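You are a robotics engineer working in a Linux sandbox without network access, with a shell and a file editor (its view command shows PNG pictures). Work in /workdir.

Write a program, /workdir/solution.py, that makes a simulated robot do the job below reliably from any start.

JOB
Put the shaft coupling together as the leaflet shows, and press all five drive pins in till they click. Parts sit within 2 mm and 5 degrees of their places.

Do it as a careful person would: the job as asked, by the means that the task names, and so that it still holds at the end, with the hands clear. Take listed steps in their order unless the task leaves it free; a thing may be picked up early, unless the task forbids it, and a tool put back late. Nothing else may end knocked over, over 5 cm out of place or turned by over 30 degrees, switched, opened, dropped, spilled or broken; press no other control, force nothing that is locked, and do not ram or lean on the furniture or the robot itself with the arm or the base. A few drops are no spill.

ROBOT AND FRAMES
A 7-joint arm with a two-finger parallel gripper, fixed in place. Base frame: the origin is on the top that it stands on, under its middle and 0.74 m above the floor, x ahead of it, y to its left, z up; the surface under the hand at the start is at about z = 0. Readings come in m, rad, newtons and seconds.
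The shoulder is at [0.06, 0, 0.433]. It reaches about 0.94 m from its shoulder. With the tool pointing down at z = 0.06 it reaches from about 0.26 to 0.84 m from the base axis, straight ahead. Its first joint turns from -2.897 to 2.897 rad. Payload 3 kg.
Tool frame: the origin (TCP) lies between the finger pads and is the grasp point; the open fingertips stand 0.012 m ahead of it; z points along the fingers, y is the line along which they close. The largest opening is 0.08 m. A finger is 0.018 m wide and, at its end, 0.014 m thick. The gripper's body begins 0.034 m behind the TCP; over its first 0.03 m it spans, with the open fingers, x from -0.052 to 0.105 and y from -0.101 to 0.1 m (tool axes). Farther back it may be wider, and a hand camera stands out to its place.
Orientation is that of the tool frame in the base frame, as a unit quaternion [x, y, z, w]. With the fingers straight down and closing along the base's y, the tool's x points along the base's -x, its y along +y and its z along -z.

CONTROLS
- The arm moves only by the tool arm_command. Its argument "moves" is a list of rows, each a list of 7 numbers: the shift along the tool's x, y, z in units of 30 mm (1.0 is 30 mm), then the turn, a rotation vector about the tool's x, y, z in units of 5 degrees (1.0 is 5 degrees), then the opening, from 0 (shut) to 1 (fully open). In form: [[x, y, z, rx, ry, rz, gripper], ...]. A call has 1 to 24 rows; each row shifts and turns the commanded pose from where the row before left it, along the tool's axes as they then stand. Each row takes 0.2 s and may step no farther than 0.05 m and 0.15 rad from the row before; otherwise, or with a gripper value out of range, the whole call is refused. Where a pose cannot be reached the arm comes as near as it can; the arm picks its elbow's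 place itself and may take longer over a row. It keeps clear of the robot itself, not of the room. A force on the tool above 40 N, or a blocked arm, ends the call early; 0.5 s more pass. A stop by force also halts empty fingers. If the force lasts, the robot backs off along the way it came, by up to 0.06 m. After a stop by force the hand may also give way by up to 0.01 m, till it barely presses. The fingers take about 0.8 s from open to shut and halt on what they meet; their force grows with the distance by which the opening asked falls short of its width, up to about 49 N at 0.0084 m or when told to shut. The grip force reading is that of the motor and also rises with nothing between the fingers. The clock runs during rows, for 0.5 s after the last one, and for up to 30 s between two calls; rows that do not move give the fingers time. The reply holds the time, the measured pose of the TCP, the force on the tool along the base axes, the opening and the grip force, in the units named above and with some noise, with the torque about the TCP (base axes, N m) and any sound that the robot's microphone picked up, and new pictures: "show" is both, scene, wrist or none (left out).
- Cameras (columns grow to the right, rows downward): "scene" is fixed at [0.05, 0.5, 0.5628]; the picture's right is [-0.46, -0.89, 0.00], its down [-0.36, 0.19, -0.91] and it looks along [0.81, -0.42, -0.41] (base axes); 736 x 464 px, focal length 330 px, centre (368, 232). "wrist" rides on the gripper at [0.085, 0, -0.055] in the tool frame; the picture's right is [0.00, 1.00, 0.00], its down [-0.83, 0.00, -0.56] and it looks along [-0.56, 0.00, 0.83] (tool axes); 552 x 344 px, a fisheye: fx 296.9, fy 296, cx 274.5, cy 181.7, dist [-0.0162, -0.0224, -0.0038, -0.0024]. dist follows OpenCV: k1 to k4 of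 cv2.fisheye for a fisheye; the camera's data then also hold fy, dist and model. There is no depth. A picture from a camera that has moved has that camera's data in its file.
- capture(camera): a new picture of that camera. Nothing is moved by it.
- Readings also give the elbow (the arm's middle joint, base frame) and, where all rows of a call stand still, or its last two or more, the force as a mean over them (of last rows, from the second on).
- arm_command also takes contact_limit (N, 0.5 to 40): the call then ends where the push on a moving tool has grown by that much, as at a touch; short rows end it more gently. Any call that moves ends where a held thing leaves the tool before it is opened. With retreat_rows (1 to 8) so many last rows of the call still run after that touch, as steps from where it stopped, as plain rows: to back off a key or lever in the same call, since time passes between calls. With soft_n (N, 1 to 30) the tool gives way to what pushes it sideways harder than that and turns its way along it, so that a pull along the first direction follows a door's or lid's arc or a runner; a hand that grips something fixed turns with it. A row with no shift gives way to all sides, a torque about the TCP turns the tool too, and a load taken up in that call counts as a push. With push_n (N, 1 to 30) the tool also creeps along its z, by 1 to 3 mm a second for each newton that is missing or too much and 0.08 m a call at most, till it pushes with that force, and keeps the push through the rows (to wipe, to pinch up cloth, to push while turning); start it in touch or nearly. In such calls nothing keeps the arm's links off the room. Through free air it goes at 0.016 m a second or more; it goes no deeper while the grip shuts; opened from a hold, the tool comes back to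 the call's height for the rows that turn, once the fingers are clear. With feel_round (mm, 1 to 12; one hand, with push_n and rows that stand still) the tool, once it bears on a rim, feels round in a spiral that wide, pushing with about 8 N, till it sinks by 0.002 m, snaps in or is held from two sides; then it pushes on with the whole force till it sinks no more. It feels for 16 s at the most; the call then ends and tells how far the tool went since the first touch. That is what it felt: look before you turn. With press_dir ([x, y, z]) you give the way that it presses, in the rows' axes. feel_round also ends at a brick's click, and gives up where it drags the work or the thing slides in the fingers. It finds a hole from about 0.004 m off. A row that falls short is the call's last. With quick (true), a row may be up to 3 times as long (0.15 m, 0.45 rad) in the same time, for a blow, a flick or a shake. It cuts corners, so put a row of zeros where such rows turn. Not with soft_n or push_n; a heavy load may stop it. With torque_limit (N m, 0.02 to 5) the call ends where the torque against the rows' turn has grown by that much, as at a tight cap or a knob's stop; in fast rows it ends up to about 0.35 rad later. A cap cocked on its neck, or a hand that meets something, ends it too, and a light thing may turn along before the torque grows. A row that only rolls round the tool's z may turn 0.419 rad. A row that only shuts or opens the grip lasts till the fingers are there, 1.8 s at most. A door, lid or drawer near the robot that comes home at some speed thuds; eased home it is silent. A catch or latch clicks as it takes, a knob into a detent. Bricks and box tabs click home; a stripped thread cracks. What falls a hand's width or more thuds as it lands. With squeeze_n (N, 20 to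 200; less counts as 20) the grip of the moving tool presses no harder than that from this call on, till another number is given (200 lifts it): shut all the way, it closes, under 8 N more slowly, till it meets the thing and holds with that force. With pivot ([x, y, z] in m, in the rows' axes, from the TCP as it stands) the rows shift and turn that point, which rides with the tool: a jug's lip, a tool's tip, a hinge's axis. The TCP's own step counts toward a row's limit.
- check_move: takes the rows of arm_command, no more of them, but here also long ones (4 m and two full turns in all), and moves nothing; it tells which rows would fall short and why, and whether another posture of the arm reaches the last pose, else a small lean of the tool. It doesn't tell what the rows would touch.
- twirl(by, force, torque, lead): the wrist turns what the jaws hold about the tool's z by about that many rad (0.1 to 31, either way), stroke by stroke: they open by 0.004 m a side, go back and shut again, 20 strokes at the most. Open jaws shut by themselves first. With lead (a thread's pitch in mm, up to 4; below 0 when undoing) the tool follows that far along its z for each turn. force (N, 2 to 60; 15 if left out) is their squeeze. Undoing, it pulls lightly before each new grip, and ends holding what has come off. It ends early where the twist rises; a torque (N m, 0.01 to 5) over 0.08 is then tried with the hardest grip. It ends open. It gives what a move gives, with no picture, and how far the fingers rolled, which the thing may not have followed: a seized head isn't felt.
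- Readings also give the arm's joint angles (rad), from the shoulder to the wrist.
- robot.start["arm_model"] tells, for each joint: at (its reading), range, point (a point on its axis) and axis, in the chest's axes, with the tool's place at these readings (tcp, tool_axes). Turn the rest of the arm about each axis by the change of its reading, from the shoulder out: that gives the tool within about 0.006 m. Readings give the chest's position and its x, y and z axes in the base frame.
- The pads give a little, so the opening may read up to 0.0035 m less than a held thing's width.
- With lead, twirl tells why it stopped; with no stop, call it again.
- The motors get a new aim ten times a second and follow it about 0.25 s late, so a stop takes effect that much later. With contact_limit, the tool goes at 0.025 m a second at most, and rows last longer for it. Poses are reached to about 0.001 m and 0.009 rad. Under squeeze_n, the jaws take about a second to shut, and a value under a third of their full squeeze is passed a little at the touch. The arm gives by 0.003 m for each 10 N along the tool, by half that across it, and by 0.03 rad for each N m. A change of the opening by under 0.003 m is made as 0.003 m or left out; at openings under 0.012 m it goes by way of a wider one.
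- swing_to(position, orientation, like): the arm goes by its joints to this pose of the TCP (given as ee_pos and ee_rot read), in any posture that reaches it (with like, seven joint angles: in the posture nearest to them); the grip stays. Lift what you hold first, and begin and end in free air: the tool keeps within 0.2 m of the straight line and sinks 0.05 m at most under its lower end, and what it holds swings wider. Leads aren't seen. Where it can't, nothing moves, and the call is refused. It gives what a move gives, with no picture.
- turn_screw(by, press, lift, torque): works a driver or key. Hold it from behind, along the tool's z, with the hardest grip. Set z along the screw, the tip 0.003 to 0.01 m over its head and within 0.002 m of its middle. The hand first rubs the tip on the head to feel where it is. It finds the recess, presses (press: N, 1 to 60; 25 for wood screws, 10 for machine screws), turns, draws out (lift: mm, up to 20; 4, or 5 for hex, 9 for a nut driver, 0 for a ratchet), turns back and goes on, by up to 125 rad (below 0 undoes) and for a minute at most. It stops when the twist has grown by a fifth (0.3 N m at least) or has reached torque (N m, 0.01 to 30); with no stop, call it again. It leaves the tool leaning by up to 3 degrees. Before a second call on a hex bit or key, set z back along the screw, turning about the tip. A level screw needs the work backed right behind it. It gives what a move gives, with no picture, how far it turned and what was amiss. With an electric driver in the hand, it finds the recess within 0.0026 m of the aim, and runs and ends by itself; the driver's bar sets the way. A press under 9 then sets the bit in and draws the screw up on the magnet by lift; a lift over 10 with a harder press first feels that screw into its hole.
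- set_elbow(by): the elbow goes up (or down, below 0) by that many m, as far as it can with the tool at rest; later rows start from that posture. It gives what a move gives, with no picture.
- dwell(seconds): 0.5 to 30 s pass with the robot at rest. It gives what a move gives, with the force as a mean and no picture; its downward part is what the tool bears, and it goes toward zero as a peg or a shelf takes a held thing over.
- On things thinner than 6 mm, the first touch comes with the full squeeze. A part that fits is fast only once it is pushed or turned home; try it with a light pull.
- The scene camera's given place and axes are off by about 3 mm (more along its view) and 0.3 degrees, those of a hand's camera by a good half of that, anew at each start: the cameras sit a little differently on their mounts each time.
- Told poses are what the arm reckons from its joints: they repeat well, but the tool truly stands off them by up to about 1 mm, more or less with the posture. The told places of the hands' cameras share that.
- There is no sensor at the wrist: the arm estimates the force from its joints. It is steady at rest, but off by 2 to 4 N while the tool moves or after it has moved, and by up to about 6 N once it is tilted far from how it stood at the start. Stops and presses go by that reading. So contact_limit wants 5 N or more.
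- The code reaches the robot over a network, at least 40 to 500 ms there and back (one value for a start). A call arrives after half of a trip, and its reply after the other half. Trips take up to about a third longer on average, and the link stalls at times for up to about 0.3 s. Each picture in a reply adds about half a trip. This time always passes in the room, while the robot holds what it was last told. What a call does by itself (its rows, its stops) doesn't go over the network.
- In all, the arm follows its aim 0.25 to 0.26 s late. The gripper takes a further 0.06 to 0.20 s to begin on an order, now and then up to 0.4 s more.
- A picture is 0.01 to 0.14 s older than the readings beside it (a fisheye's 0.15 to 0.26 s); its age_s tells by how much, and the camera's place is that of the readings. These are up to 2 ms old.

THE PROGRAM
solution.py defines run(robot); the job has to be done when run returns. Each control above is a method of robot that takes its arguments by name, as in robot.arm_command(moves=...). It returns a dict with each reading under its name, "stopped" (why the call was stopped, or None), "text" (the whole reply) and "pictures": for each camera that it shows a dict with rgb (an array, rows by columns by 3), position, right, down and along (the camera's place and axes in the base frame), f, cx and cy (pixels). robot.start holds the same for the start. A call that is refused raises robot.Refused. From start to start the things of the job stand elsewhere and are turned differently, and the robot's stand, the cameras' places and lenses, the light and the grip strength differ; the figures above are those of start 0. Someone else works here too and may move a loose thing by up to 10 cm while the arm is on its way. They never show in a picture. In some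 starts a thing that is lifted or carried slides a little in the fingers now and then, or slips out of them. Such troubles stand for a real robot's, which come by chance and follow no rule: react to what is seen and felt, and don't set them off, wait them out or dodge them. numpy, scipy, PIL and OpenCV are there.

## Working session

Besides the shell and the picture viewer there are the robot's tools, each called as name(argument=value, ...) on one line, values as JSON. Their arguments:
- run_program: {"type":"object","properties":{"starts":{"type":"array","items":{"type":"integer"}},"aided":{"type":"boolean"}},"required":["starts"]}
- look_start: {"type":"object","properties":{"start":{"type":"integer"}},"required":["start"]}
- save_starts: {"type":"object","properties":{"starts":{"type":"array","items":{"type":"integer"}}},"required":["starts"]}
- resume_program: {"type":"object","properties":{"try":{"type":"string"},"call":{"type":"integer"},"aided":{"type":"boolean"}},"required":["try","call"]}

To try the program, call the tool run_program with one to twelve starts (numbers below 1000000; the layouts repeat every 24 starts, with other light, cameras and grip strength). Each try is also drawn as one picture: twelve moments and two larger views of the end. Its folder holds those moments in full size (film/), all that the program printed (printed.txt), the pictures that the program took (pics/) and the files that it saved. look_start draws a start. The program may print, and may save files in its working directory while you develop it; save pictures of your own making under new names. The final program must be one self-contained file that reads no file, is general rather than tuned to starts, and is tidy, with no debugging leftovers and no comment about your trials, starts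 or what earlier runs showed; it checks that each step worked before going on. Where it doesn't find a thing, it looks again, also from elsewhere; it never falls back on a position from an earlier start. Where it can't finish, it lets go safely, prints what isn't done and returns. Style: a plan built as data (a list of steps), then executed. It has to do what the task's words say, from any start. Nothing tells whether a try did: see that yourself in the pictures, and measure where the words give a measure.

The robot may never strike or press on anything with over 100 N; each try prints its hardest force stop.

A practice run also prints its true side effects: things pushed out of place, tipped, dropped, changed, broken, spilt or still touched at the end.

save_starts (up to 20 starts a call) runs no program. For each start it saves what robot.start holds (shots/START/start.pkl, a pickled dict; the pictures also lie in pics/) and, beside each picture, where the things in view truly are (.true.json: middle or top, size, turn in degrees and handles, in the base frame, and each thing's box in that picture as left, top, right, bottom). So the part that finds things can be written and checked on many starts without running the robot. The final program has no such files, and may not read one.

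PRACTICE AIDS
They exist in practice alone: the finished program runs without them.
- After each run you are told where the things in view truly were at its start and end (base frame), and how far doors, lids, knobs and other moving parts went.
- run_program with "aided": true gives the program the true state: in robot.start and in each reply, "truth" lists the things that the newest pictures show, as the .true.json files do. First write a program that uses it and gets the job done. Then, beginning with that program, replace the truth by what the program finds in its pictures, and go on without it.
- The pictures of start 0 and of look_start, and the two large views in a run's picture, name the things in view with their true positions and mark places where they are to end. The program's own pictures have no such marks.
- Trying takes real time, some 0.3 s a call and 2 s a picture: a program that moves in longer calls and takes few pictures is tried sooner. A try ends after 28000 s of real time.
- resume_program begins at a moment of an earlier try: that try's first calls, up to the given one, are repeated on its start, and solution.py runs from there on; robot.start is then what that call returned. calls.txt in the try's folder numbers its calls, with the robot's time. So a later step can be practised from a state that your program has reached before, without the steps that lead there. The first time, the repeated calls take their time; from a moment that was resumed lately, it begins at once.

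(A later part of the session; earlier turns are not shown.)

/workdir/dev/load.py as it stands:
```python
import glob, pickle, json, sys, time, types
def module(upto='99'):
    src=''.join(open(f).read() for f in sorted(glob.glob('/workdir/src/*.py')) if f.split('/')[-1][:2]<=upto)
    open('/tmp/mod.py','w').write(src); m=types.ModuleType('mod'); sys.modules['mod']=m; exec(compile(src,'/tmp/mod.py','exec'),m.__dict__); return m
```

```bash
cd /workdir/runs/047_start121; ls; ls pics | wc -l; ls pics | sed -n 1,140p | tr '\n' ' '; sed -n 1,5p calls.txt; cat ../../dev/common.py; cat ../../dev/cold.py
```

```text
calls.txt
film
film.png
pics
printed.txt
solution.py
322
000_scene.json 000_scene.png 000_wrist.json 000_wrist.png 003_wrist.json 003_wrist.png 006_wrist.json 006_wrist.png 008_wrist.json 008_wrist.png 011_wrist.json 011_wrist.png 013_wrist.json 013_wrist.png 016_wrist.json 016_wrist.png 018_wrist.json 018_wrist.png 021_wrist.json 021_wrist.png 025_wrist.json 025_wrist.png 031_wrist.json 031_wrist.png 036_wrist.json 036_wrist.png 046_wrist.json 046_wrist.png 056_wrist.json 056_wrist.png 060_wrist.json 060_wrist.png 070_wrist.json 070_wrist.png 085_wrist.json 085_wrist.png 087_wrist.json 087_wrist.png 097_wrist.json 097_wrist.png 111_wrist.json 111_wrist.png 1124_wrist.json 1124_wrist.png 1126_wrist.json 1126_wrist.png 1128_wrist.json 1128_wrist.png 1130_wrist.json 1130_wrist.png 1132_wrist.json 1132_wrist.png 1134_wrist.json 1134_wrist.png 1136_wrist.json 1136_wrist.png 1138_wrist.json 1138_wrist.png 113_wrist.json 113_wrist.png 1141_wrist.json 1141_wrist.png 1145_wrist.json 1145_wrist.png 126_wrist.json 126_wrist.png 128_wrist.json 128_wrist.png 1297_wrist.json 1297_wrist.png 1299_wrist.json 1299_wrist.png 1301_wrist.json 1301_wrist.png 1303_wrist.json 1303_wrist.png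 1305_wrist.json 1305_wrist.png 1307_wrist.json 1307_wrist.png 1309_wrist.json 1309_wrist.png 1311_wrist.json 1311_wrist.png 1314_wrist.json 1314_wrist.png 1317_wrist.json 1317_wrist.png 131_wrist.json 131_wrist.png 133_wrist.json 133_wrist.png 135_wrist.json 135_wrist.png 138_wrist.json 138_wrist.png 140_wrist.json 140_wrist.png 143_wrist.json 143_wrist.png 1448_wrist.json 1448_wrist.png 1450_wrist.json 1450_wrist.png 1452_wrist.json 1452_wrist.png 1454_wrist.json 1454_wrist.png 1456_wrist.json 1456_wrist.png 1458_wrist.json 1458_wrist.png 1460_wrist.json 1460_wrist.png 1462_wrist.json 1462_wrist.png 1464_wrist.json 1464_wrist.png 1466_wrist.json 1466_wrist.png 1468_wrist.json 1468_wrist.png 146_wrist.json 146_wrist.png 1470_wrist.json 1470_wrist.png 1472_wrist.json 1472_wrist.png 1475_wrist.json 1475_wrist.png 1478_wrist.json 1478_wrist.png 1482_wrist.json 1482_wrist.png 151_wrist.json 151_wrist.png 160_wrist.json 160_wrist.png 1635_wrist.json 1635_wrist.png 1 0.8 s arm_command
2 3.4 s swing_to
3 4.2 s arm_command
4 7.1 s swing_to
5 8.7 s arm_command
import sys; sys.path.insert(0,'/workdir/dev')
from load import *
import numpy as np, cv2
np.set_printoptions(precision=2,suppress=True,linewidth=200)
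NAMES={'leaflet':'shaft','steel':'steel','alloy':'alloy','block':'pin b','plug':'centr','bush':'buffe','pin':'drive'}
KIND={v:k for k,v in NAMES.items()}
def campose(p):
    C=np.eye(4); C[:3,3]=p['position']; u,_,v=np.linalg.svd(np.array([p['right'],p['down'],p['along']]).T); C[:3,:3]=u@v; return C
def mount(st):
    from scipy.spatial.transform import Rotation
    T=np.eye(4); T[:3,3]=st['ee_pos']; T[:3,:3]=Rotation.from_quat(st['ee_rot']).as_matrix()
    return np.linalg.inv(T)@campose(st['pictures']['wrist'])
def overlay(m,view,things,others=(),scale=3,box=None,col=(0,255,0)):
    im=cv2.resize(view.rgb[...,::-1].copy(),None,fx=scale,fy=scale,interpolation=cv2.INTER_CUBIC); allp=[]
    for t in things:
        e=m.Edges(view,t,[o for o in others if o is not t],3); allp.append(e.pixels)
        for p in e.pixels: cv2.circle(im,tuple(np.round((p+.5)*scale-.5).astype(int).tolist()),0,col,-1)
    if box:
        c=(np.vstack(allp).mean(0)*scale).astype(int) if len(np.vstack(allp)) else np.array(im.shape[1::-1])//2
        x=np.clip(c[0]-box//2,0,im.shape[1]-box); y=np.clip(c[1]-box//2,0,im.shape[0]-box); im=im[y:y+box,x:x+box]
    return im
def sheet(ims,n,name='pics/a.png'):
    ims=list(ims)
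    while len(ims)%n: ims.append(ims[0]*0)
    cv2.imwrite('/workdir/'+name,np.vstack([np.hstack(ims[i:i+n]) for i in range(0,len(ims),n)]))
class FakeRobot:
    class Refused(Exception): pass
def load_job(m,s):
    st,things,leaf,posts,inland=pickle.load(open(f'/workdir/dev/maps/map{s}.pkl','rb')); r=FakeRobot(); r.start=st; j=m.Job(r); b=j.bench
    b.things=[m.Thing(k,p) for k,p in things]; b.leaflet,b.posts,b.inland=leaf,posts,inland; j.steel=b.all('steel')[0]; return j
def draw_map(m,things,leaf,posts,S=520,label=''):
    im=np.full((int(1.0*S),int(1.25*S),3),255,np.uint8); px=lambda p:(int((0.8-p[1])*S),int((1.0-p[0])*S))
    col={'pin':(0,0,0),'bush':(0,100,255),'plug':(0,180,200),'block':(60,140,60),'steel':(90,90,90),'alloy':(190,190,190)}
    for k,pose in things:
        sh=m.SHAPES[k]
        for part in [m.Shape(drums=[d]) for d in sh.drums] or [sh]:
            cv2.fillConvexPoly(im,cv2.convexHull(np.array([px(p) for p in m.apply(pose,part.skin())])),col[k])
    if leaf is not None: cv2.polylines(im,[cv2.convexHull(np.array([px(p) for p in m.apply(leaf,m.LEAFLET_SKIN)]))],True,(255,0,0))
    for c in posts: cv2.circle(im,px(c),int(.015*S),(0,255-int(c[2]*1000),255),1)
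    cv2.polylines(im,[cv2.convexHull(np.array([px(p) for p in m.STAND.skin()]))],True,(0,0,0)); cv2.putText(im,label,(5,20),0,.7,(0,0,0)); im[0]=im[:,0]=0
    return im
class Log:
    def __init__(s,m,run):
        s.m=m; s.L=pickle.load(open(glob.glob(f'/workdir/runs/{run}*/log.pkl')[-1],'rb')); s.pics={e[1]:e for e in s.L if e[0]=='pic'}; s.fits=[e for e in s.L if e[0]=='fit']
        last=s.pics[max(s.pics)]; s.wood,s.mount=last[5],last[6]; s.cache={}
    def view(s,n):
        if n not in s.cache:
            e=s.pics[n]; p=dict(e[2]); p['rgb']=cv2.imdecode(p['rgb'],1); v=s.m.View(p,e[3],e[4],s.wood if e[5] is None else e[5],s.mount); v.truth=p['truth']; s.cache[n]=v
        return s.cache[n]
    def case(s,f,pose=None):
        m=s.m; others=[m.Thing(k,p) for k,p,h in f[5]]; host=[o for o,x in zip(others,f[5]) if x[2]]
        return m.Thing(f[2],f[3] if pose is None else pose,m.Slot(np.eye(4),host[0]) if host else None),[s.view(n) for n in f[4]],others
    def find(s,who,n,kind=None): return [f for f in s.fits if f[1]==who and f[4][-1]==n and kind in(None,f[2])]
def dots(m,view,things,others,scale,box,cols=((0,255,0),(255,0,255))):
    im=cv2.resize(np.clip(view.rgb[...,::-1]*(110/np.median(view.rgb[...,1])),0,255).astype(np.uint8),None,fx=scale,fy=scale,interpolation=cv2.INTER_CUBIC); allp=[]
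    for t,col in zip(things,cols):
        e=m.Edges(view,t,others,3); allp.append(e.pixels)
        for p in e.pixels: cv2.circle(im,tuple(np.round((p+.5)*scale-.5).astype(int).tolist()),1,col,-1)
    a=np.vstack(allp); c=((a.max(0)+a.min(0))/2*scale).astype(int) if len(a) else np.array(im.shape[1::-1])//2
    x=np.clip(c[0]-box//2,0,im.shape[1]-box); y=np.clip(c[1]-box//2,0,im.shape[0]-box); return im[y:y+box,x:x+box]
def job_from_log(m,L,e):
    r=FakeRobot(); r.start=L.L[0][1]; j=m.Job(r); b=j.bench
    b.things=[m.Thing(k,p) for k,p in e[1]]; b.leaflet,b.posts,b.inland=e[2],e[3],e[4].astype(float); j.steel=b.all('steel')[0]; return j
def job_at(m,L,n=None,entry=None):
    """job in the state at the start of plan step n (or of the last one)"""
    d=[e[2] for e in L.L if e[0]=='state' and n in(None,e[1])][-1]
    r=FakeRobot(); r.start=dict(L.L[0][1]); r.start['joint angles']=list(d['joints']); j=m.Job(r); b=j.bench
    b.things=[m.Thing(k,p,None,dn) for k,p,dn,_ in d['things']]
    for t,(_,_,_,sl) in zip(b.things,d['things']): t.slot=sl and m.Slot(sl[0],b.things[sl[1]],*sl[2:])
    b.leaflet,b.posts,b.inland=d['leaflet'],d['posts'],d['inland'].astype(float); j.steel=b.all('steel')[0]; j.pressed=[b.things[i] for i in d['pressed']]
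    return j

# ===== dev only: take up a try that has no log, by looking at everything afresh =====
def run(robot):
    st = _pk.load(open(f'/workdir/shots/{_COLD}/start.pkl', 'rb'))
    robot.start = {**{k: v for k, v in st.items() if k != 'pictures'}, **robot.start}
    try:
        job = Job(robot); job.arm.move(shift(z=0.05) @ job.arm.tool)
        job.survey(); job.study_steel()
        views = job.look_down_on(job.steel, 2)
        for kind in ('bush', 'plug'):
            for t in job.take_stock(kind, views): t.done = True
        job.read_map()
        _AFTER(job)
    except SystemExit: pass
    except Exception: _say(_tb.format_exc()); print(_tb.format_exc()[-600:])
    finally:
        _say('END cpu', round(_time.process_time()), 'real', round(_time.time() - _T0)); _pk.dump(_LOG, open('log.pkl', 'wb'))
def _go_on(job, first, last=99):
    for step in PLAN[first:last]:
        if not carry_out(job, step): print('gave up'); return
_key0 = Job.turn_to_keyway
def _key(self, half, views):
    if half.kind != 'steel': return _key0(self, half, views)
    yaw = [t for t in views[0].truth if t['name'].startswith('steel')][0]['yaw'] * DEG
    half.pose = half.pose @ turn(2, np.round(wrap(yaw - half.yaw) / (72 * DEG)) * 72 * DEG); _say('steel yaw', half.yaw / DEG, yaw / DEG)
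Job.turn_to_keyway = _key
```

View /workdir/runs/047_start121/film.png

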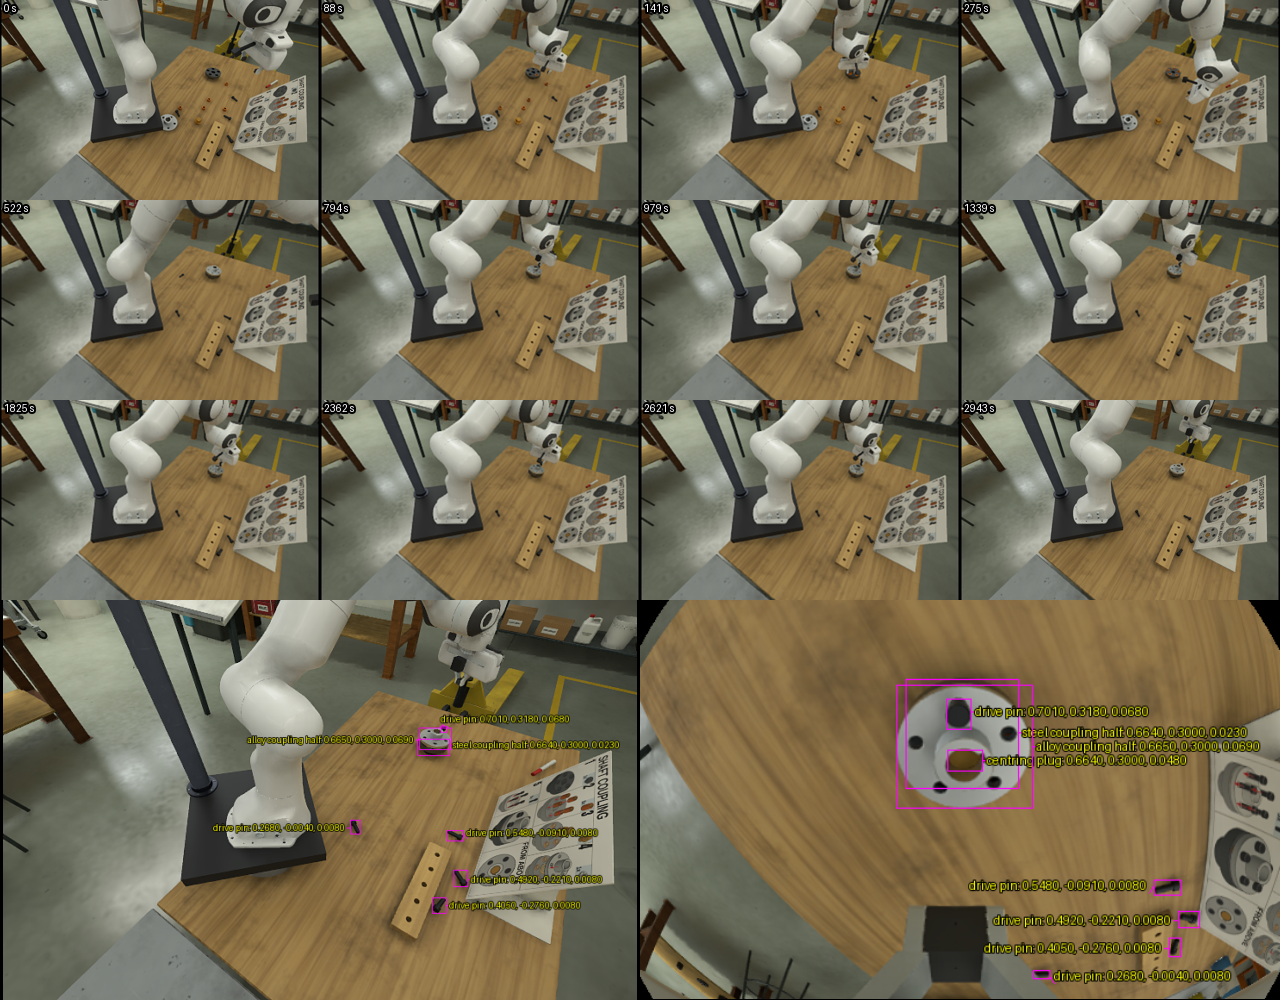

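```bash
cd /workdir/runs/047_start121; python - <<'EOF'
import glob,cv2,numpy as np,json
T={int(l.split()[0]):l.split()[1:] for l in open('calls.txt')}
ns=sorted(int(f.split('/')[1].split('_')[0]) for f in glob.glob('pics/*_wrist.png'))
print([(n,T.get(n,['0'])[0]) for n in ns if n<620])
print(open('pics/003_wrist.json').read()[:600])
EOF
```

```text
[(0, '0'), (3, '4.2'), (6, '10.9'), (8, '13.9'), (11, '18.2'), (13, '21.7'), (16, '32.2'), (18, '36.1'), (21, '41.3'), (25, '48.4'), (31, '63.5'), (36, '70.7'), (46, '87.7'), (56, '101.3'), (60, '108.1'), (70, '122.6'), (85, '143.6'), (87, '147.2'), (97, '162.8'), (111, '185.5'), (113, '189.0'), (126, '220.2'), (128, '222.6'), (131, '227.5'), (133, '231.0'), (135, '233.0'), (138, '238.1'), (140, '240.2'), (143, '246.6'), (146, '250.2'), (151, '257.5'), (160, '270.4'), (169, '285.1'), (171, '288.6'), (182, '306.1'), (191, '320.1'), (196, '327.4'), (206, '345.4'), (219, '367.3'), (223, '373.7'), (226, '378.4'), (237, '394.3'), (240, '397.7'), (249, '407.6'), (256, '417.8'), (266, '428.8'), (291, '457.7'), (347, '574.7'), (349, '578.7'), (351, '581.6'), (354, '587.0'), (356, '591.0'), (358, '594.3'), (360, '597.1'), (362, '602.0'), (364, '604.3'), (366, '607.6'), (369, '613.4'), (371, '616.1'), (373, '620.0'), (376, '624.0'), (379, '628.0'), (385, '637.3'), (397, '655.3'), (406, '668.4'), (414, '680.2'), (423, '693.5'), (426, '697.9'), (584, '942.3'), (586, '945.3'), (588, '948.3'), (590, '951.2'), (592, '954.2'), (594, '957.1'), (596, '960.0'), (598, '963.0'), (602, '967.6'), (606, '973.6')]
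{"position": [0.4913, -0.3625, 0.4142], "right": [0.6412, 0.7675, 0.002], "down": [0.7543, -0.6307, 0.1824], "along": [0.1413, -0.1154, -0.9832], "f": 296.9, "cx": 274.5, "cy": 181.7, "fy": 296.0, "dist": [-0.0162, -0.0224, -0.0038, -0.0024], "model": "fisheye", "age_s": 0.229}
```

```bash
cd /workdir/runs/047_start121; python - <<'EOF'
import cv2,numpy as np
ims=[]
for n in (237,240,249,256,266,291,369,371,373,397,406,423):
    im=cv2.imread(f'pics/{n:03d}_wrist.png')[:, 60:492].copy(); cv2.putText(im,str(n),(5,22),0,.8,(0,255,255),2); ims.append(im)
cv2.imwrite('/workdir/pics/a.png',np.vstack([np.hstack(ims[i:i+4]) for i in range(0,12,4)]))
EOF
sed -n 236,350p calls.txt | tr '\n' ';' | sed 's/arm_command/c/g; s/swing_to/S/g'
```

```text
236 393.2 s c;237 394.3 s c;238 395.2 s c;239 396.1 s c;240 397.7 s c;241 398.7 s c;242 399.6 s c;243 400.5 s c;244 402.2 s c;245 403.1 s c;246 403.9 s c;247 404.8 s c;248 406.4 s c;249 407.6 s c;250 408.6 s c;251 409.9 s c;252 410.8 s c;253 413.3 s c;254 415.2 s c;255 416.0 s c;256 417.8 s c;257 418.8 s c;258 419.7 s c;259 420.5 s c;260 422.3 s c;261 423.4 s c;262 424.4 s c;263 425.3 s c;264 427.1 s c;265 427.9 s c;266 428.8 s c;267 429.6 s c;268 431.3 s c;269 432.2 s c;270 433.1 s c;271 434.0 s c;272 435.8 s c;273 436.6 s c;274 437.5 s c;275 438.3 s c;276 440.3 s c;277 441.3 s c;278 442.2 s c;279 443.0 s c;280 444.9 s c;281 445.7 s c;282 446.6 s c;283 447.4 s c;284 449.3 s c;285 450.4 s c;286 451.5 s c;287 452.3 s c;288 454.1 s c;289 455.2 s c;290 456.2 s c;291 457.7 s c;292 459.9 s S;293 461.9 s S;294 463.9 s S;295 465.3 s S;296 467.8 s c;297 469.8 s c;298 471.3 s c;299 472.4 s c;300 473.8 s c;301 475.7 s c;302 477.1 s S;303 480.1 s S;304 482.4 s S;305 484.1 s c;306 486.9 s S;307 488.6 s c;308 491.4 s S;309 493.0 s c;310 495.9 s S;311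 497.5 s c;312 500.2 s S;313 501.0 s c;314 503.8 s S;315 504.6 s c;316 507.3 s S;317 508.1 s c;318 513.5 s S;319 514.4 s c;320 516.7 s S;321 517.6 s c;322 520.7 s S;323 522.3 s c;324 525.1 s S;325 526.8 s c;326 529.6 s S;327 531.2 s c;328 533.6 s S;329 534.5 s c;330 542.4 s S;331 544.2 s S;332 545.1 s c;333 547.4 s S;334 549.5 s S;335 550.4 s c;336 558.1 s c;337 560.5 s S;338 562.7 s S;339 563.8 s S;340 564.6 s c;341 567.3 s c;342 568.5 s c;343 569.4 s c;344 570.9 s c;345 571.9 s c;346 573.2 s c;347 574.7 s S;348 576.7 s S;349 578.7 s S;350 580.7 s S;
```

View /workdir/pics/a.png

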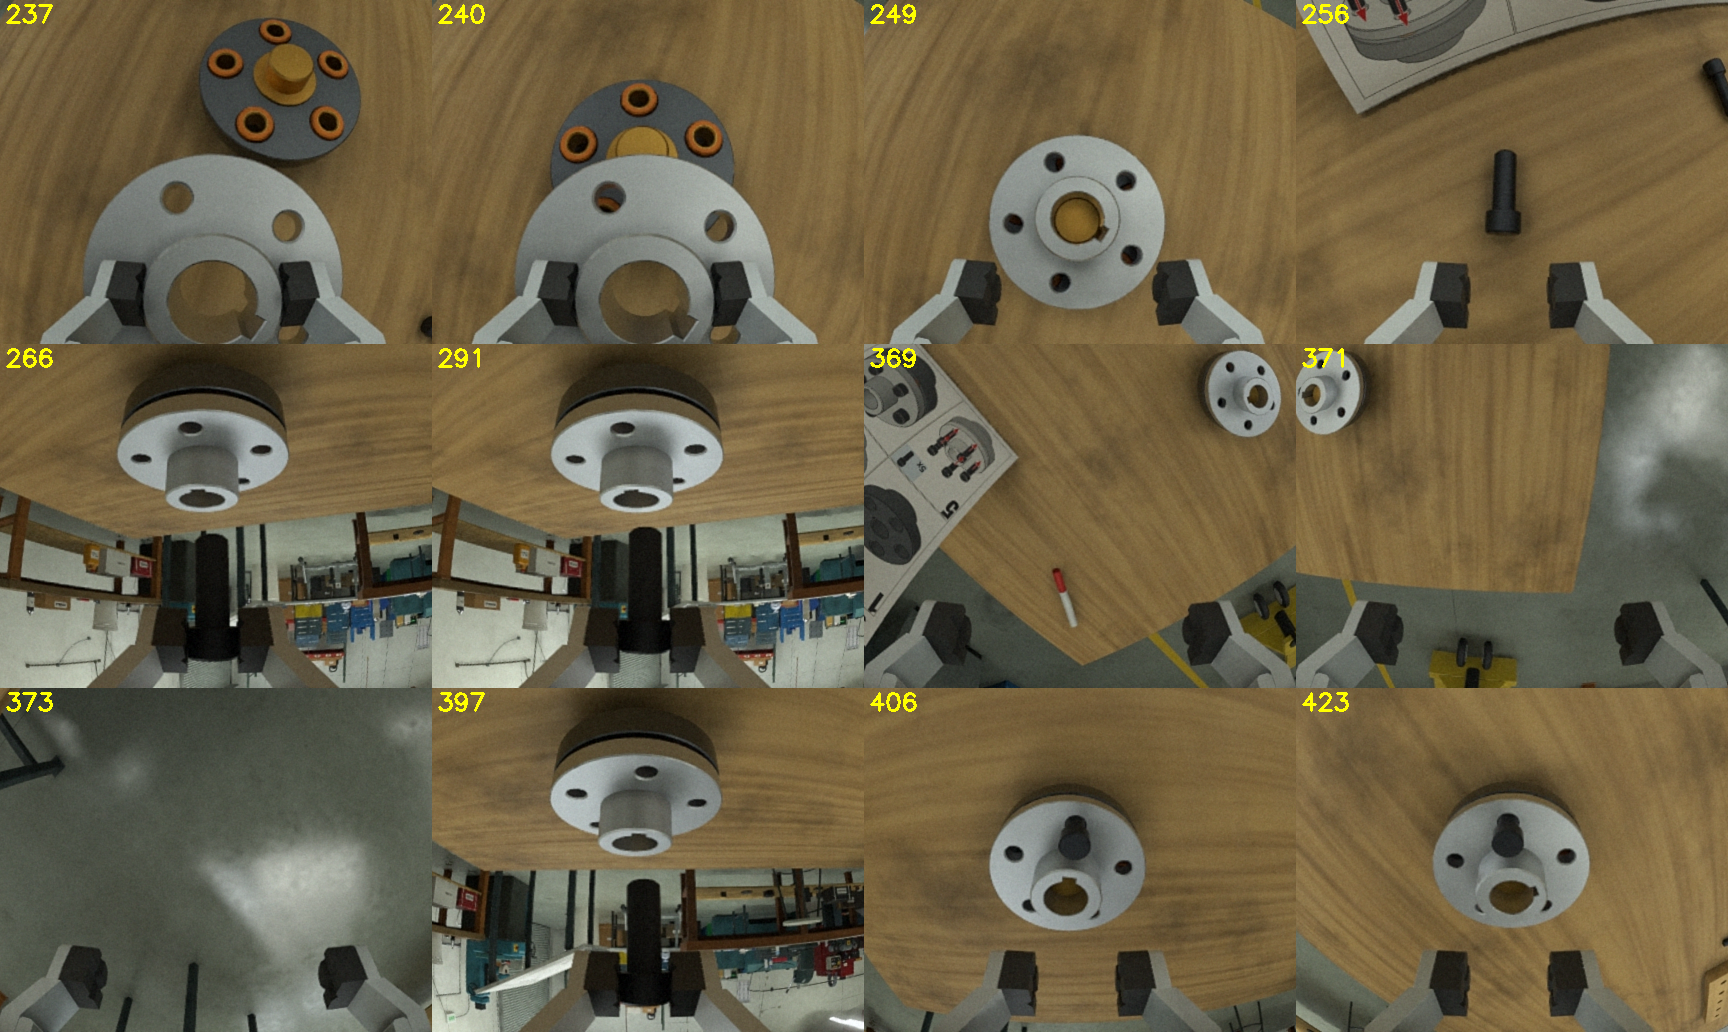

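```bash
cd /workdir; cat src/30_fit.py; sed -n 1,102p src/20_view.py; cat dev/load.py
```

```text
# ---------------------------------------------------------------------------------------------
# Fine measurement: fitting a thing's outline to the edges in close pictures
# ---------------------------------------------------------------------------------------------

EDGE_STEP = 0.5     # pixels between samples across an edge
EDGE_FLOOR = 0.035  # contrast per pixel below which there is no edge
MOUNT_DOUBT = np.array([0.003] * 3 + [0.2 * DEG] * 3)


class Edges:
    """A thing's visible outline in one view, with the picture's edge strength across it."""

    def __init__(self, view, thing, others, reach):
        local, tangents = outline(thing.shape, apply(inverse(thing.pose), [view.eye])[0])
        points, tangents = apply(thing.pose, local), tangents @ thing.pose[:3, :3].T
        seen = sample(view.clear, view.project(points)) > 0.99
        for other in others:
            back = inverse(other.pose)
            grow = -0.0005 if other is thing.host else 0.0007
            seen &= ~shadowed(other.shape, apply(back, [view.eye])[0], apply(back, points), grow)
        self.points, tangents = points[seen], tangents[seen]
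        self.pixels = view.project(self.points)
        along = view.project(self.points + 1e-4 * tangents) - self.pixels
        along /= np.linalg.norm(along, axis=1, keepdims=True) + 1e-12
        across = along[:, ::-1] * [1, -1]
        # Pixels by which the outline moves across itself, per metre that a point moves.
        self.gain = np.stack([((view.project(self.points + 1e-5 * axis) - self.pixels) * across).sum(1) / 1e-5
                              for axis in np.eye(3)], -1)
        self.offsets = np.arange(-reach, reach + 0.01, EDGE_STEP)
        steps = np.arange(-reach - 1, reach + 1.01, EDGE_STEP)
        line = self.pixels[:, None] + steps[:, None] * across[:, None]
        profile = sum(sample(view.contrast, line + side * along[:, None]) for side in (-1.5, -0.5, 0.5, 1.5)) / 4
        slope = (profile[:, 4:] - profile[:, :-4] + profile[:, 3:-1] - profile[:, 1:-3]) / 3
        self.strength = np.linalg.norm(slope, axis=-1)

    def jacobian(self, about, axes):
        """Pixels of motion across the outline per shift along, and turn about, the given axes."""
        return np.hstack([self.gain @ axes, np.cross(self.points - about, self.gain) @ axes])

    def nearest(self, spread):
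        """Offset of the likeliest edge from each outline point, and how much to trust it."""
        power, rows = self.strength, np.arange(len(self.points))
        peak = (power[:, 1:-1] >= power[:, :-2]) & (power[:, 1:-1] > power[:, 2:])
        merit = peak * power[:, 1:-1] * np.exp(-0.5 * (self.offsets[1:-1] / spread) ** 2)
        best = merit.argmax(1) + 1
        before, top, after = power[rows, best - 1], power[rows, best], power[rows, best + 1]
        fraction = np.clip(0.5 * (after - before) / np.maximum(2 * top - before - after, 1e-9), -0.5, 0.5)
        return self.offsets[best] + EDGE_STEP * fraction, peak.any(1) * ramp(top, EDGE_FLOOR, 3 * EDGE_FLOOR)


def vote(thing, view, others, axes, search):
    """The pose, within the search ranges, at which most of the outline lies on edges."""
    distance = np.linalg.norm(thing.middle - view.eye)
    reach = int(np.clip(1.5 * view.focal[0] * np.max(search[:3]) / distance, 6, 36))
    edges = Edges(view, thing, others, reach)
    if len(edges.points) < 12:
        return thing.pose
    jacobian = edges.jacobian(thing.middle, axes)
    counts = np.clip(search * np.sqrt((jacobian ** 2).mean(0)) / 1.2, 0, 9).round().astype(int)
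    changes = np.array(list(product(*[np.linspace(-s, s, 2 * n + 1) if n else [0.0] for s, n in zip(search, counts)])))
    index = np.clip(np.round((changes @ jacobian.T + reach) / EDGE_STEP).astype(int), 0, len(edges.offsets) - 1)
    merit = np.sqrt(np.minimum(edges.strength, 0.3))[np.arange(len(edges.points)), index].mean(1)
    best = changes[np.argmax(merit * (1 - 0.03 * ((changes / np.maximum(search, 1e-9)) ** 2).sum(1)))]
    return nudge(thing.pose, np.append(axes @ best[:3], axes @ best[3:]), thing.middle)


def fit(thing, views, others, doubt, axes=np.eye(3), search=None, mount_error=None):
    """Fit a copy of the thing to the views. Returns its pose and the share of its outline that was found.

    doubt is how far the pose may be off (standard deviations of shifts along and turns about the
    axes). With mount_error, that array is fitted too, in place.
    """
    trial = Thing(thing.kind, thing.pose, thing.slot)
    if search is not None:
        trial.pose = vote(trial, views[0], others, axes, np.array(search))
    doubt = np.maximum(np.append(doubt, np.zeros(6) if mount_error is None else MOUNT_DOUBT), 1e-7)
    support = 0.0
    for spread in (3.0, 2.5, 2.0, 1.5, 1.2, 1.2, 1.2) if mount_error is None else np.linspace(4, 1.2, 10):
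        rows, offsets, trust = [], [], []
        for view in views:
            edges = Edges(view, trial, others, int(2 * spread + 1))
            offset, weight = edges.nearest(spread)
            rows.append(np.hstack([edges.jacobian(trial.middle, axes), -edges.jacobian(view.eye, view.tool[:3, :3])]))
            offsets.append(offset)
            trust.append(weight)
        rows, offsets, trust = np.vstack(rows) * doubt, np.concatenate(offsets), np.concatenate(trust)
        if len(offsets) < 12:
            return thing.pose, 0.0
        support = float(np.mean((trust > 0) & (np.abs(offsets) < 1.3)))
        turned = Rotation.from_matrix(trial.pose[:3, :3] @ thing.pose[:3, :3].T).as_rotvec()
        drift = np.concatenate([(trial.middle - thing.middle) @ axes, turned @ axes,
                                np.zeros(6) if mount_error is None else mount_error]) / doubt
        drift[doubt <= 1e-7] = 0
        step = np.zeros(12)
        for _ in range(4):
            weight = trust / (1 + ((offsets - rows @ step) / (0.5 * spread)) ** 2) / 1.5 ** 2
            step = np.linalg.solve((rows.T * weight) @ rows + np.eye(12), (rows.T * weight) @ offsets - drift)
        step *= doubt
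        trial.pose = nudge(trial.pose, np.append(axes @ step[:3], axes @ step[3:6]), trial.middle)
        if mount_error is not None:
            mount_error += step[6:]
            for view in views:
                view.remount(mount_error)
    return trial.pose, support


def bolt_circle_turn(thing, views):
    """By how much, within a tenth of a turn, a coupling half's holes are turned from where they are thought."""
    top, total = thing.shape.holes[-1][2], 0j
    for view in views:
        face, circle = (view.project(apply(thing.pose, ring(radius, top, 180))) for radius in (0.054, 0.040))
        plain = np.median(sample(view.contrast, face), 0)
        unlike = np.linalg.norm(sample(view.contrast, circle) - plain, axis=1)
        seen = sample(view.clear, circle)
        unlike -= np.average(unlike, weights=seen + 1e-6)
        total += (seen * unlike * np.exp(5j * np.arange(180) * 2 * DEG)).sum()
    return np.angle(total) / 5


def keyway(thing, views):
    """The turn from a coupling half's x axis to its keyway, a dark notch in the bore; None if in doubt."""
    top, turns = thing.shape.holes[0][2], np.arange(5) * 72 * DEG
    notches = apply(thing.pose @ turn(2, turns), lattice([0.0156, 0.0162, 0.0168], [-0.002, 0, 0.002], [top]))
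    shades = np.mean([sample(view.brightness, view.project(notches)).mean(1) for view in views], 0)
    darkest, next_darkest = np.sort(shades)[:2]
    return turns[shades.argmin()] if next_darkest - darkest > 0.2 else None


# ---------------------------------------------------------------------------------------------
# Pictures
# ---------------------------------------------------------------------------------------------

def log_colour(rgb):
    """Redness, yellowness and brightness, as logarithms: exposure and colour cast only offset them."""
    red, green, blue = np.moveaxis(np.log(cv2.GaussianBlur(rgb.astype(np.float32), (0, 0), 1.0) + 3), -1, 0)
    return np.stack([red - green, green - blue, green], -1)


def wood_colour(pictures):
    """The bench top's redness and yellowness: the commonest warm colour."""
    colours = np.vstack([log_colour(p["rgb"])[::3, ::3, :2].reshape(-1, 2) for p in pictures])
    warm = colours[(colours[:, 0] > 0.05) & (colours[:, 1] > 0.25)]
    return np.median(warm if len(warm) else colours, 0)


def ramp(values, off, on):
    return np.clip((values - off) / (on - off), 0, 1).astype(np.float32)


def sample(image, pixels):
    """The image's values at any array of pixel positions."""
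    flat = np.asarray(pixels, np.float32).reshape(-1, 2)
    padded = np.zeros((-(-max(len(flat), 1) // 512) * 512, 2), np.float32)
    padded[:len(flat)] = flat
    values = cv2.remap(image, padded.reshape(-1, 512, 2), None, cv2.INTER_LINEAR)
    return values.reshape((-1,) + image.shape[2:])[:len(flat)].reshape(pixels.shape[:-1] + image.shape[2:])


class View:
    """A wrist picture with its camera model and its pixels sorted into colour classes."""

    def __init__(self, picture, tool, opening, wood, mount_error):
        self.tool, self.rgb = tool, picture["rgb"]
        left, _, right = np.linalg.svd(np.array([picture["right"], picture["down"], picture["along"]]).T)
        self.told = shift(*picture["position"])
        self.told[:3, :3] = left @ right
        self.focal = np.array([picture["f"], picture.get("fy", picture["f"])])
        self.centre = np.array([picture["cx"], picture["cy"]])
        self.bend = np.append(np.array(picture["dist"])[::-1], 1.0)
        self.remount(mount_error)

        red, yellow, bright = np.moveaxis(log_colour(self.rgb) - np.append(wood, 0), -1, 0)
        woody = ramp(np.abs(red), 0.13, 0.08) * ramp(np.abs(yellow), 0.24, 0.15)
        bright = bright - np.median(bright[woody > 0.5] if (woody > 0.5).mean() > 0.02 else bright)
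        grey, dark = ramp(yellow, -0.15, -0.28), ramp(bright, -0.40, -0.70)
        self.brightness = bright.astype(np.float32)
        self.classes = {
            "wood": woody * ramp(bright, -1.0, -0.7),
            "grey": grey,
            "pale": grey * ramp(bright, -0.15, 0.05),
            "dull": grey * ramp(bright, 0.20, 0.0),
            "black": dark * ramp(yellow, 0.02, -0.12) * ramp(red, 0.12, 0.02),
            "bore": dark * ramp(yellow, -0.18, -0.06),
            "orange": ramp(red, 0.07, 0.15) * ramp(yellow, 0.0, 0.08),
            "brass": ramp(yellow, 0.12, 0.22) * ramp(red - 0.3 * yellow, 0.13, 0.07),
        }
        mix = np.array([[0.4, 1.0, 0.5], [0.5, -1.0, 0.5], [0.1, 0.0, -1.0]], np.float32)
        self.contrast = self.rgb.astype(np.float32) @ mix / np.float32(np.median(self.rgb[..., 1]) + 10)

        rows, columns = np.indices(bright.shape)
        self.pixels = np.stack([columns, rows], -1).astype(float)
        self.clear = (np.linalg.norm((self.pixels - self.centre) / self.focal, axis=-1) < 0.97).astype(np.float32)
        self.clear[:2] = self.clear[-2:] = self.clear[:, :2] = self.clear[:, -2:] = 0
        for side in (-1, 1):
            for xs, ys, zs in (((-0.0095, 0.0095), (-0.0005, 0.0145), (-0.011, 0.012)),
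                               ((-0.011, 0.012), (0.004, 0.029), (-0.045, -0.009))):
                self.cover(self.clear, apply(tool, lattice(xs, side * (opening / 2 + np.array(ys)), zs)), 2)

    def remount(self, mount_error):
        """Allow for the way the camera sits on its mount (a shift and a turn, in the tool's axes)."""
        told = inverse(self.tool) @ self.told
        self.pose = self.tool @ nudge(told, mount_error, told[:3, 3])
        self.eye = self.pose[:3, 3]

    def project(self, points):
        local = (points - self.eye) @ self.pose[:3, :3]
        aside = np.hypot(local[..., 0], local[..., 1]) + 1e-12
        angle = np.arctan2(aside, local[..., 2])
        scale = angle * np.polyval(self.bend, np.minimum(angle, 1.1) ** 2) / aside
        return local[..., :2] * scale[..., None] * self.focal + self.centre

    def on_plane(self, pixels, z):
        """Where the pixels' rays meet the level plane at height z."""
        offset = (pixels - self.centre) / self.focal
        bent = np.linalg.norm(offset, axis=-1, keepdims=True) + 1e-12
        angle = bent
        for _ in range(6):
            angle = bent / np.polyval(self.bend, np.minimum(angle, 1.1) ** 2)
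        rays = np.concatenate([offset * np.sin(angle) / bent, np.cos(angle)], -1) @ self.pose[:3, :3].T
        return self.eye + rays * (z - self.eye[2]) / np.minimum(rays[..., 2:], -1e-3)

    def cover(self, mask, points, margin):
        """Blank, in the mask, the patch that these points span."""
        ahead = (points - self.eye) @ self.pose[:3, 2] > 0
        if ahead.sum() >= 3:
            hull = cv2.convexHull(np.round(self.project(points[ahead])).astype(np.int32))
            cv2.fillConvexPoly(mask, hull, 0)
            cv2.polylines(mask, [hull], True, 0, 2 * margin)
import glob, pickle, json, sys, time, types
def module(upto='99'):
    src=''.join(open(f).read() for f in sorted(glob.glob('/workdir/src/*.py')) if f.split('/')[-1][:2]<=upto)
    open('/tmp/mod.py','w').write(src); m=types.ModuleType('mod'); sys.modules['mod']=m; exec(compile(src,'/tmp/mod.py','exec'),m.__dict__); return m
```

```bash
cd /workdir; grep -n "^def \|^class " src/40_find.py; awk '/^def bolt_circle_turn/,0' src/40_find.py | head -80; cd runs/047_start121; python - <<'EOF'
import cv2,numpy as np
ims=[]
for n in (146,151,191,206,219,223,226,237):
    im=cv2.imread(f'pics/{n:03d}_wrist.png')[:, 60:492].copy(); cv2.putText(im,str(n),(5,22),0,.8,(0,255,255),2); ims.append(im)
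cv2.imwrite('/workdir/pics/a.png',np.vstack([np.hstack(ims[i:i+4]) for i in range(0,8,4)]))
EOF
```

```text
8:class Pattern:
29:def side_view(kind):
40:def round_pattern(kind, colour, inside, outside, needs, spacing=0.004):
45:def lying_pattern(kind, colour, needs):
51:def leaflet_pattern():
83:def shows_top(thing, view):
90:class Search:
196:def find_fallen_half(search, allowed):
218:def find_under_flange(kind, views, steel, known):
250:def map_lookup(grid, places):
255:def bench_map(search):
266:def clutter(search, inland):
```

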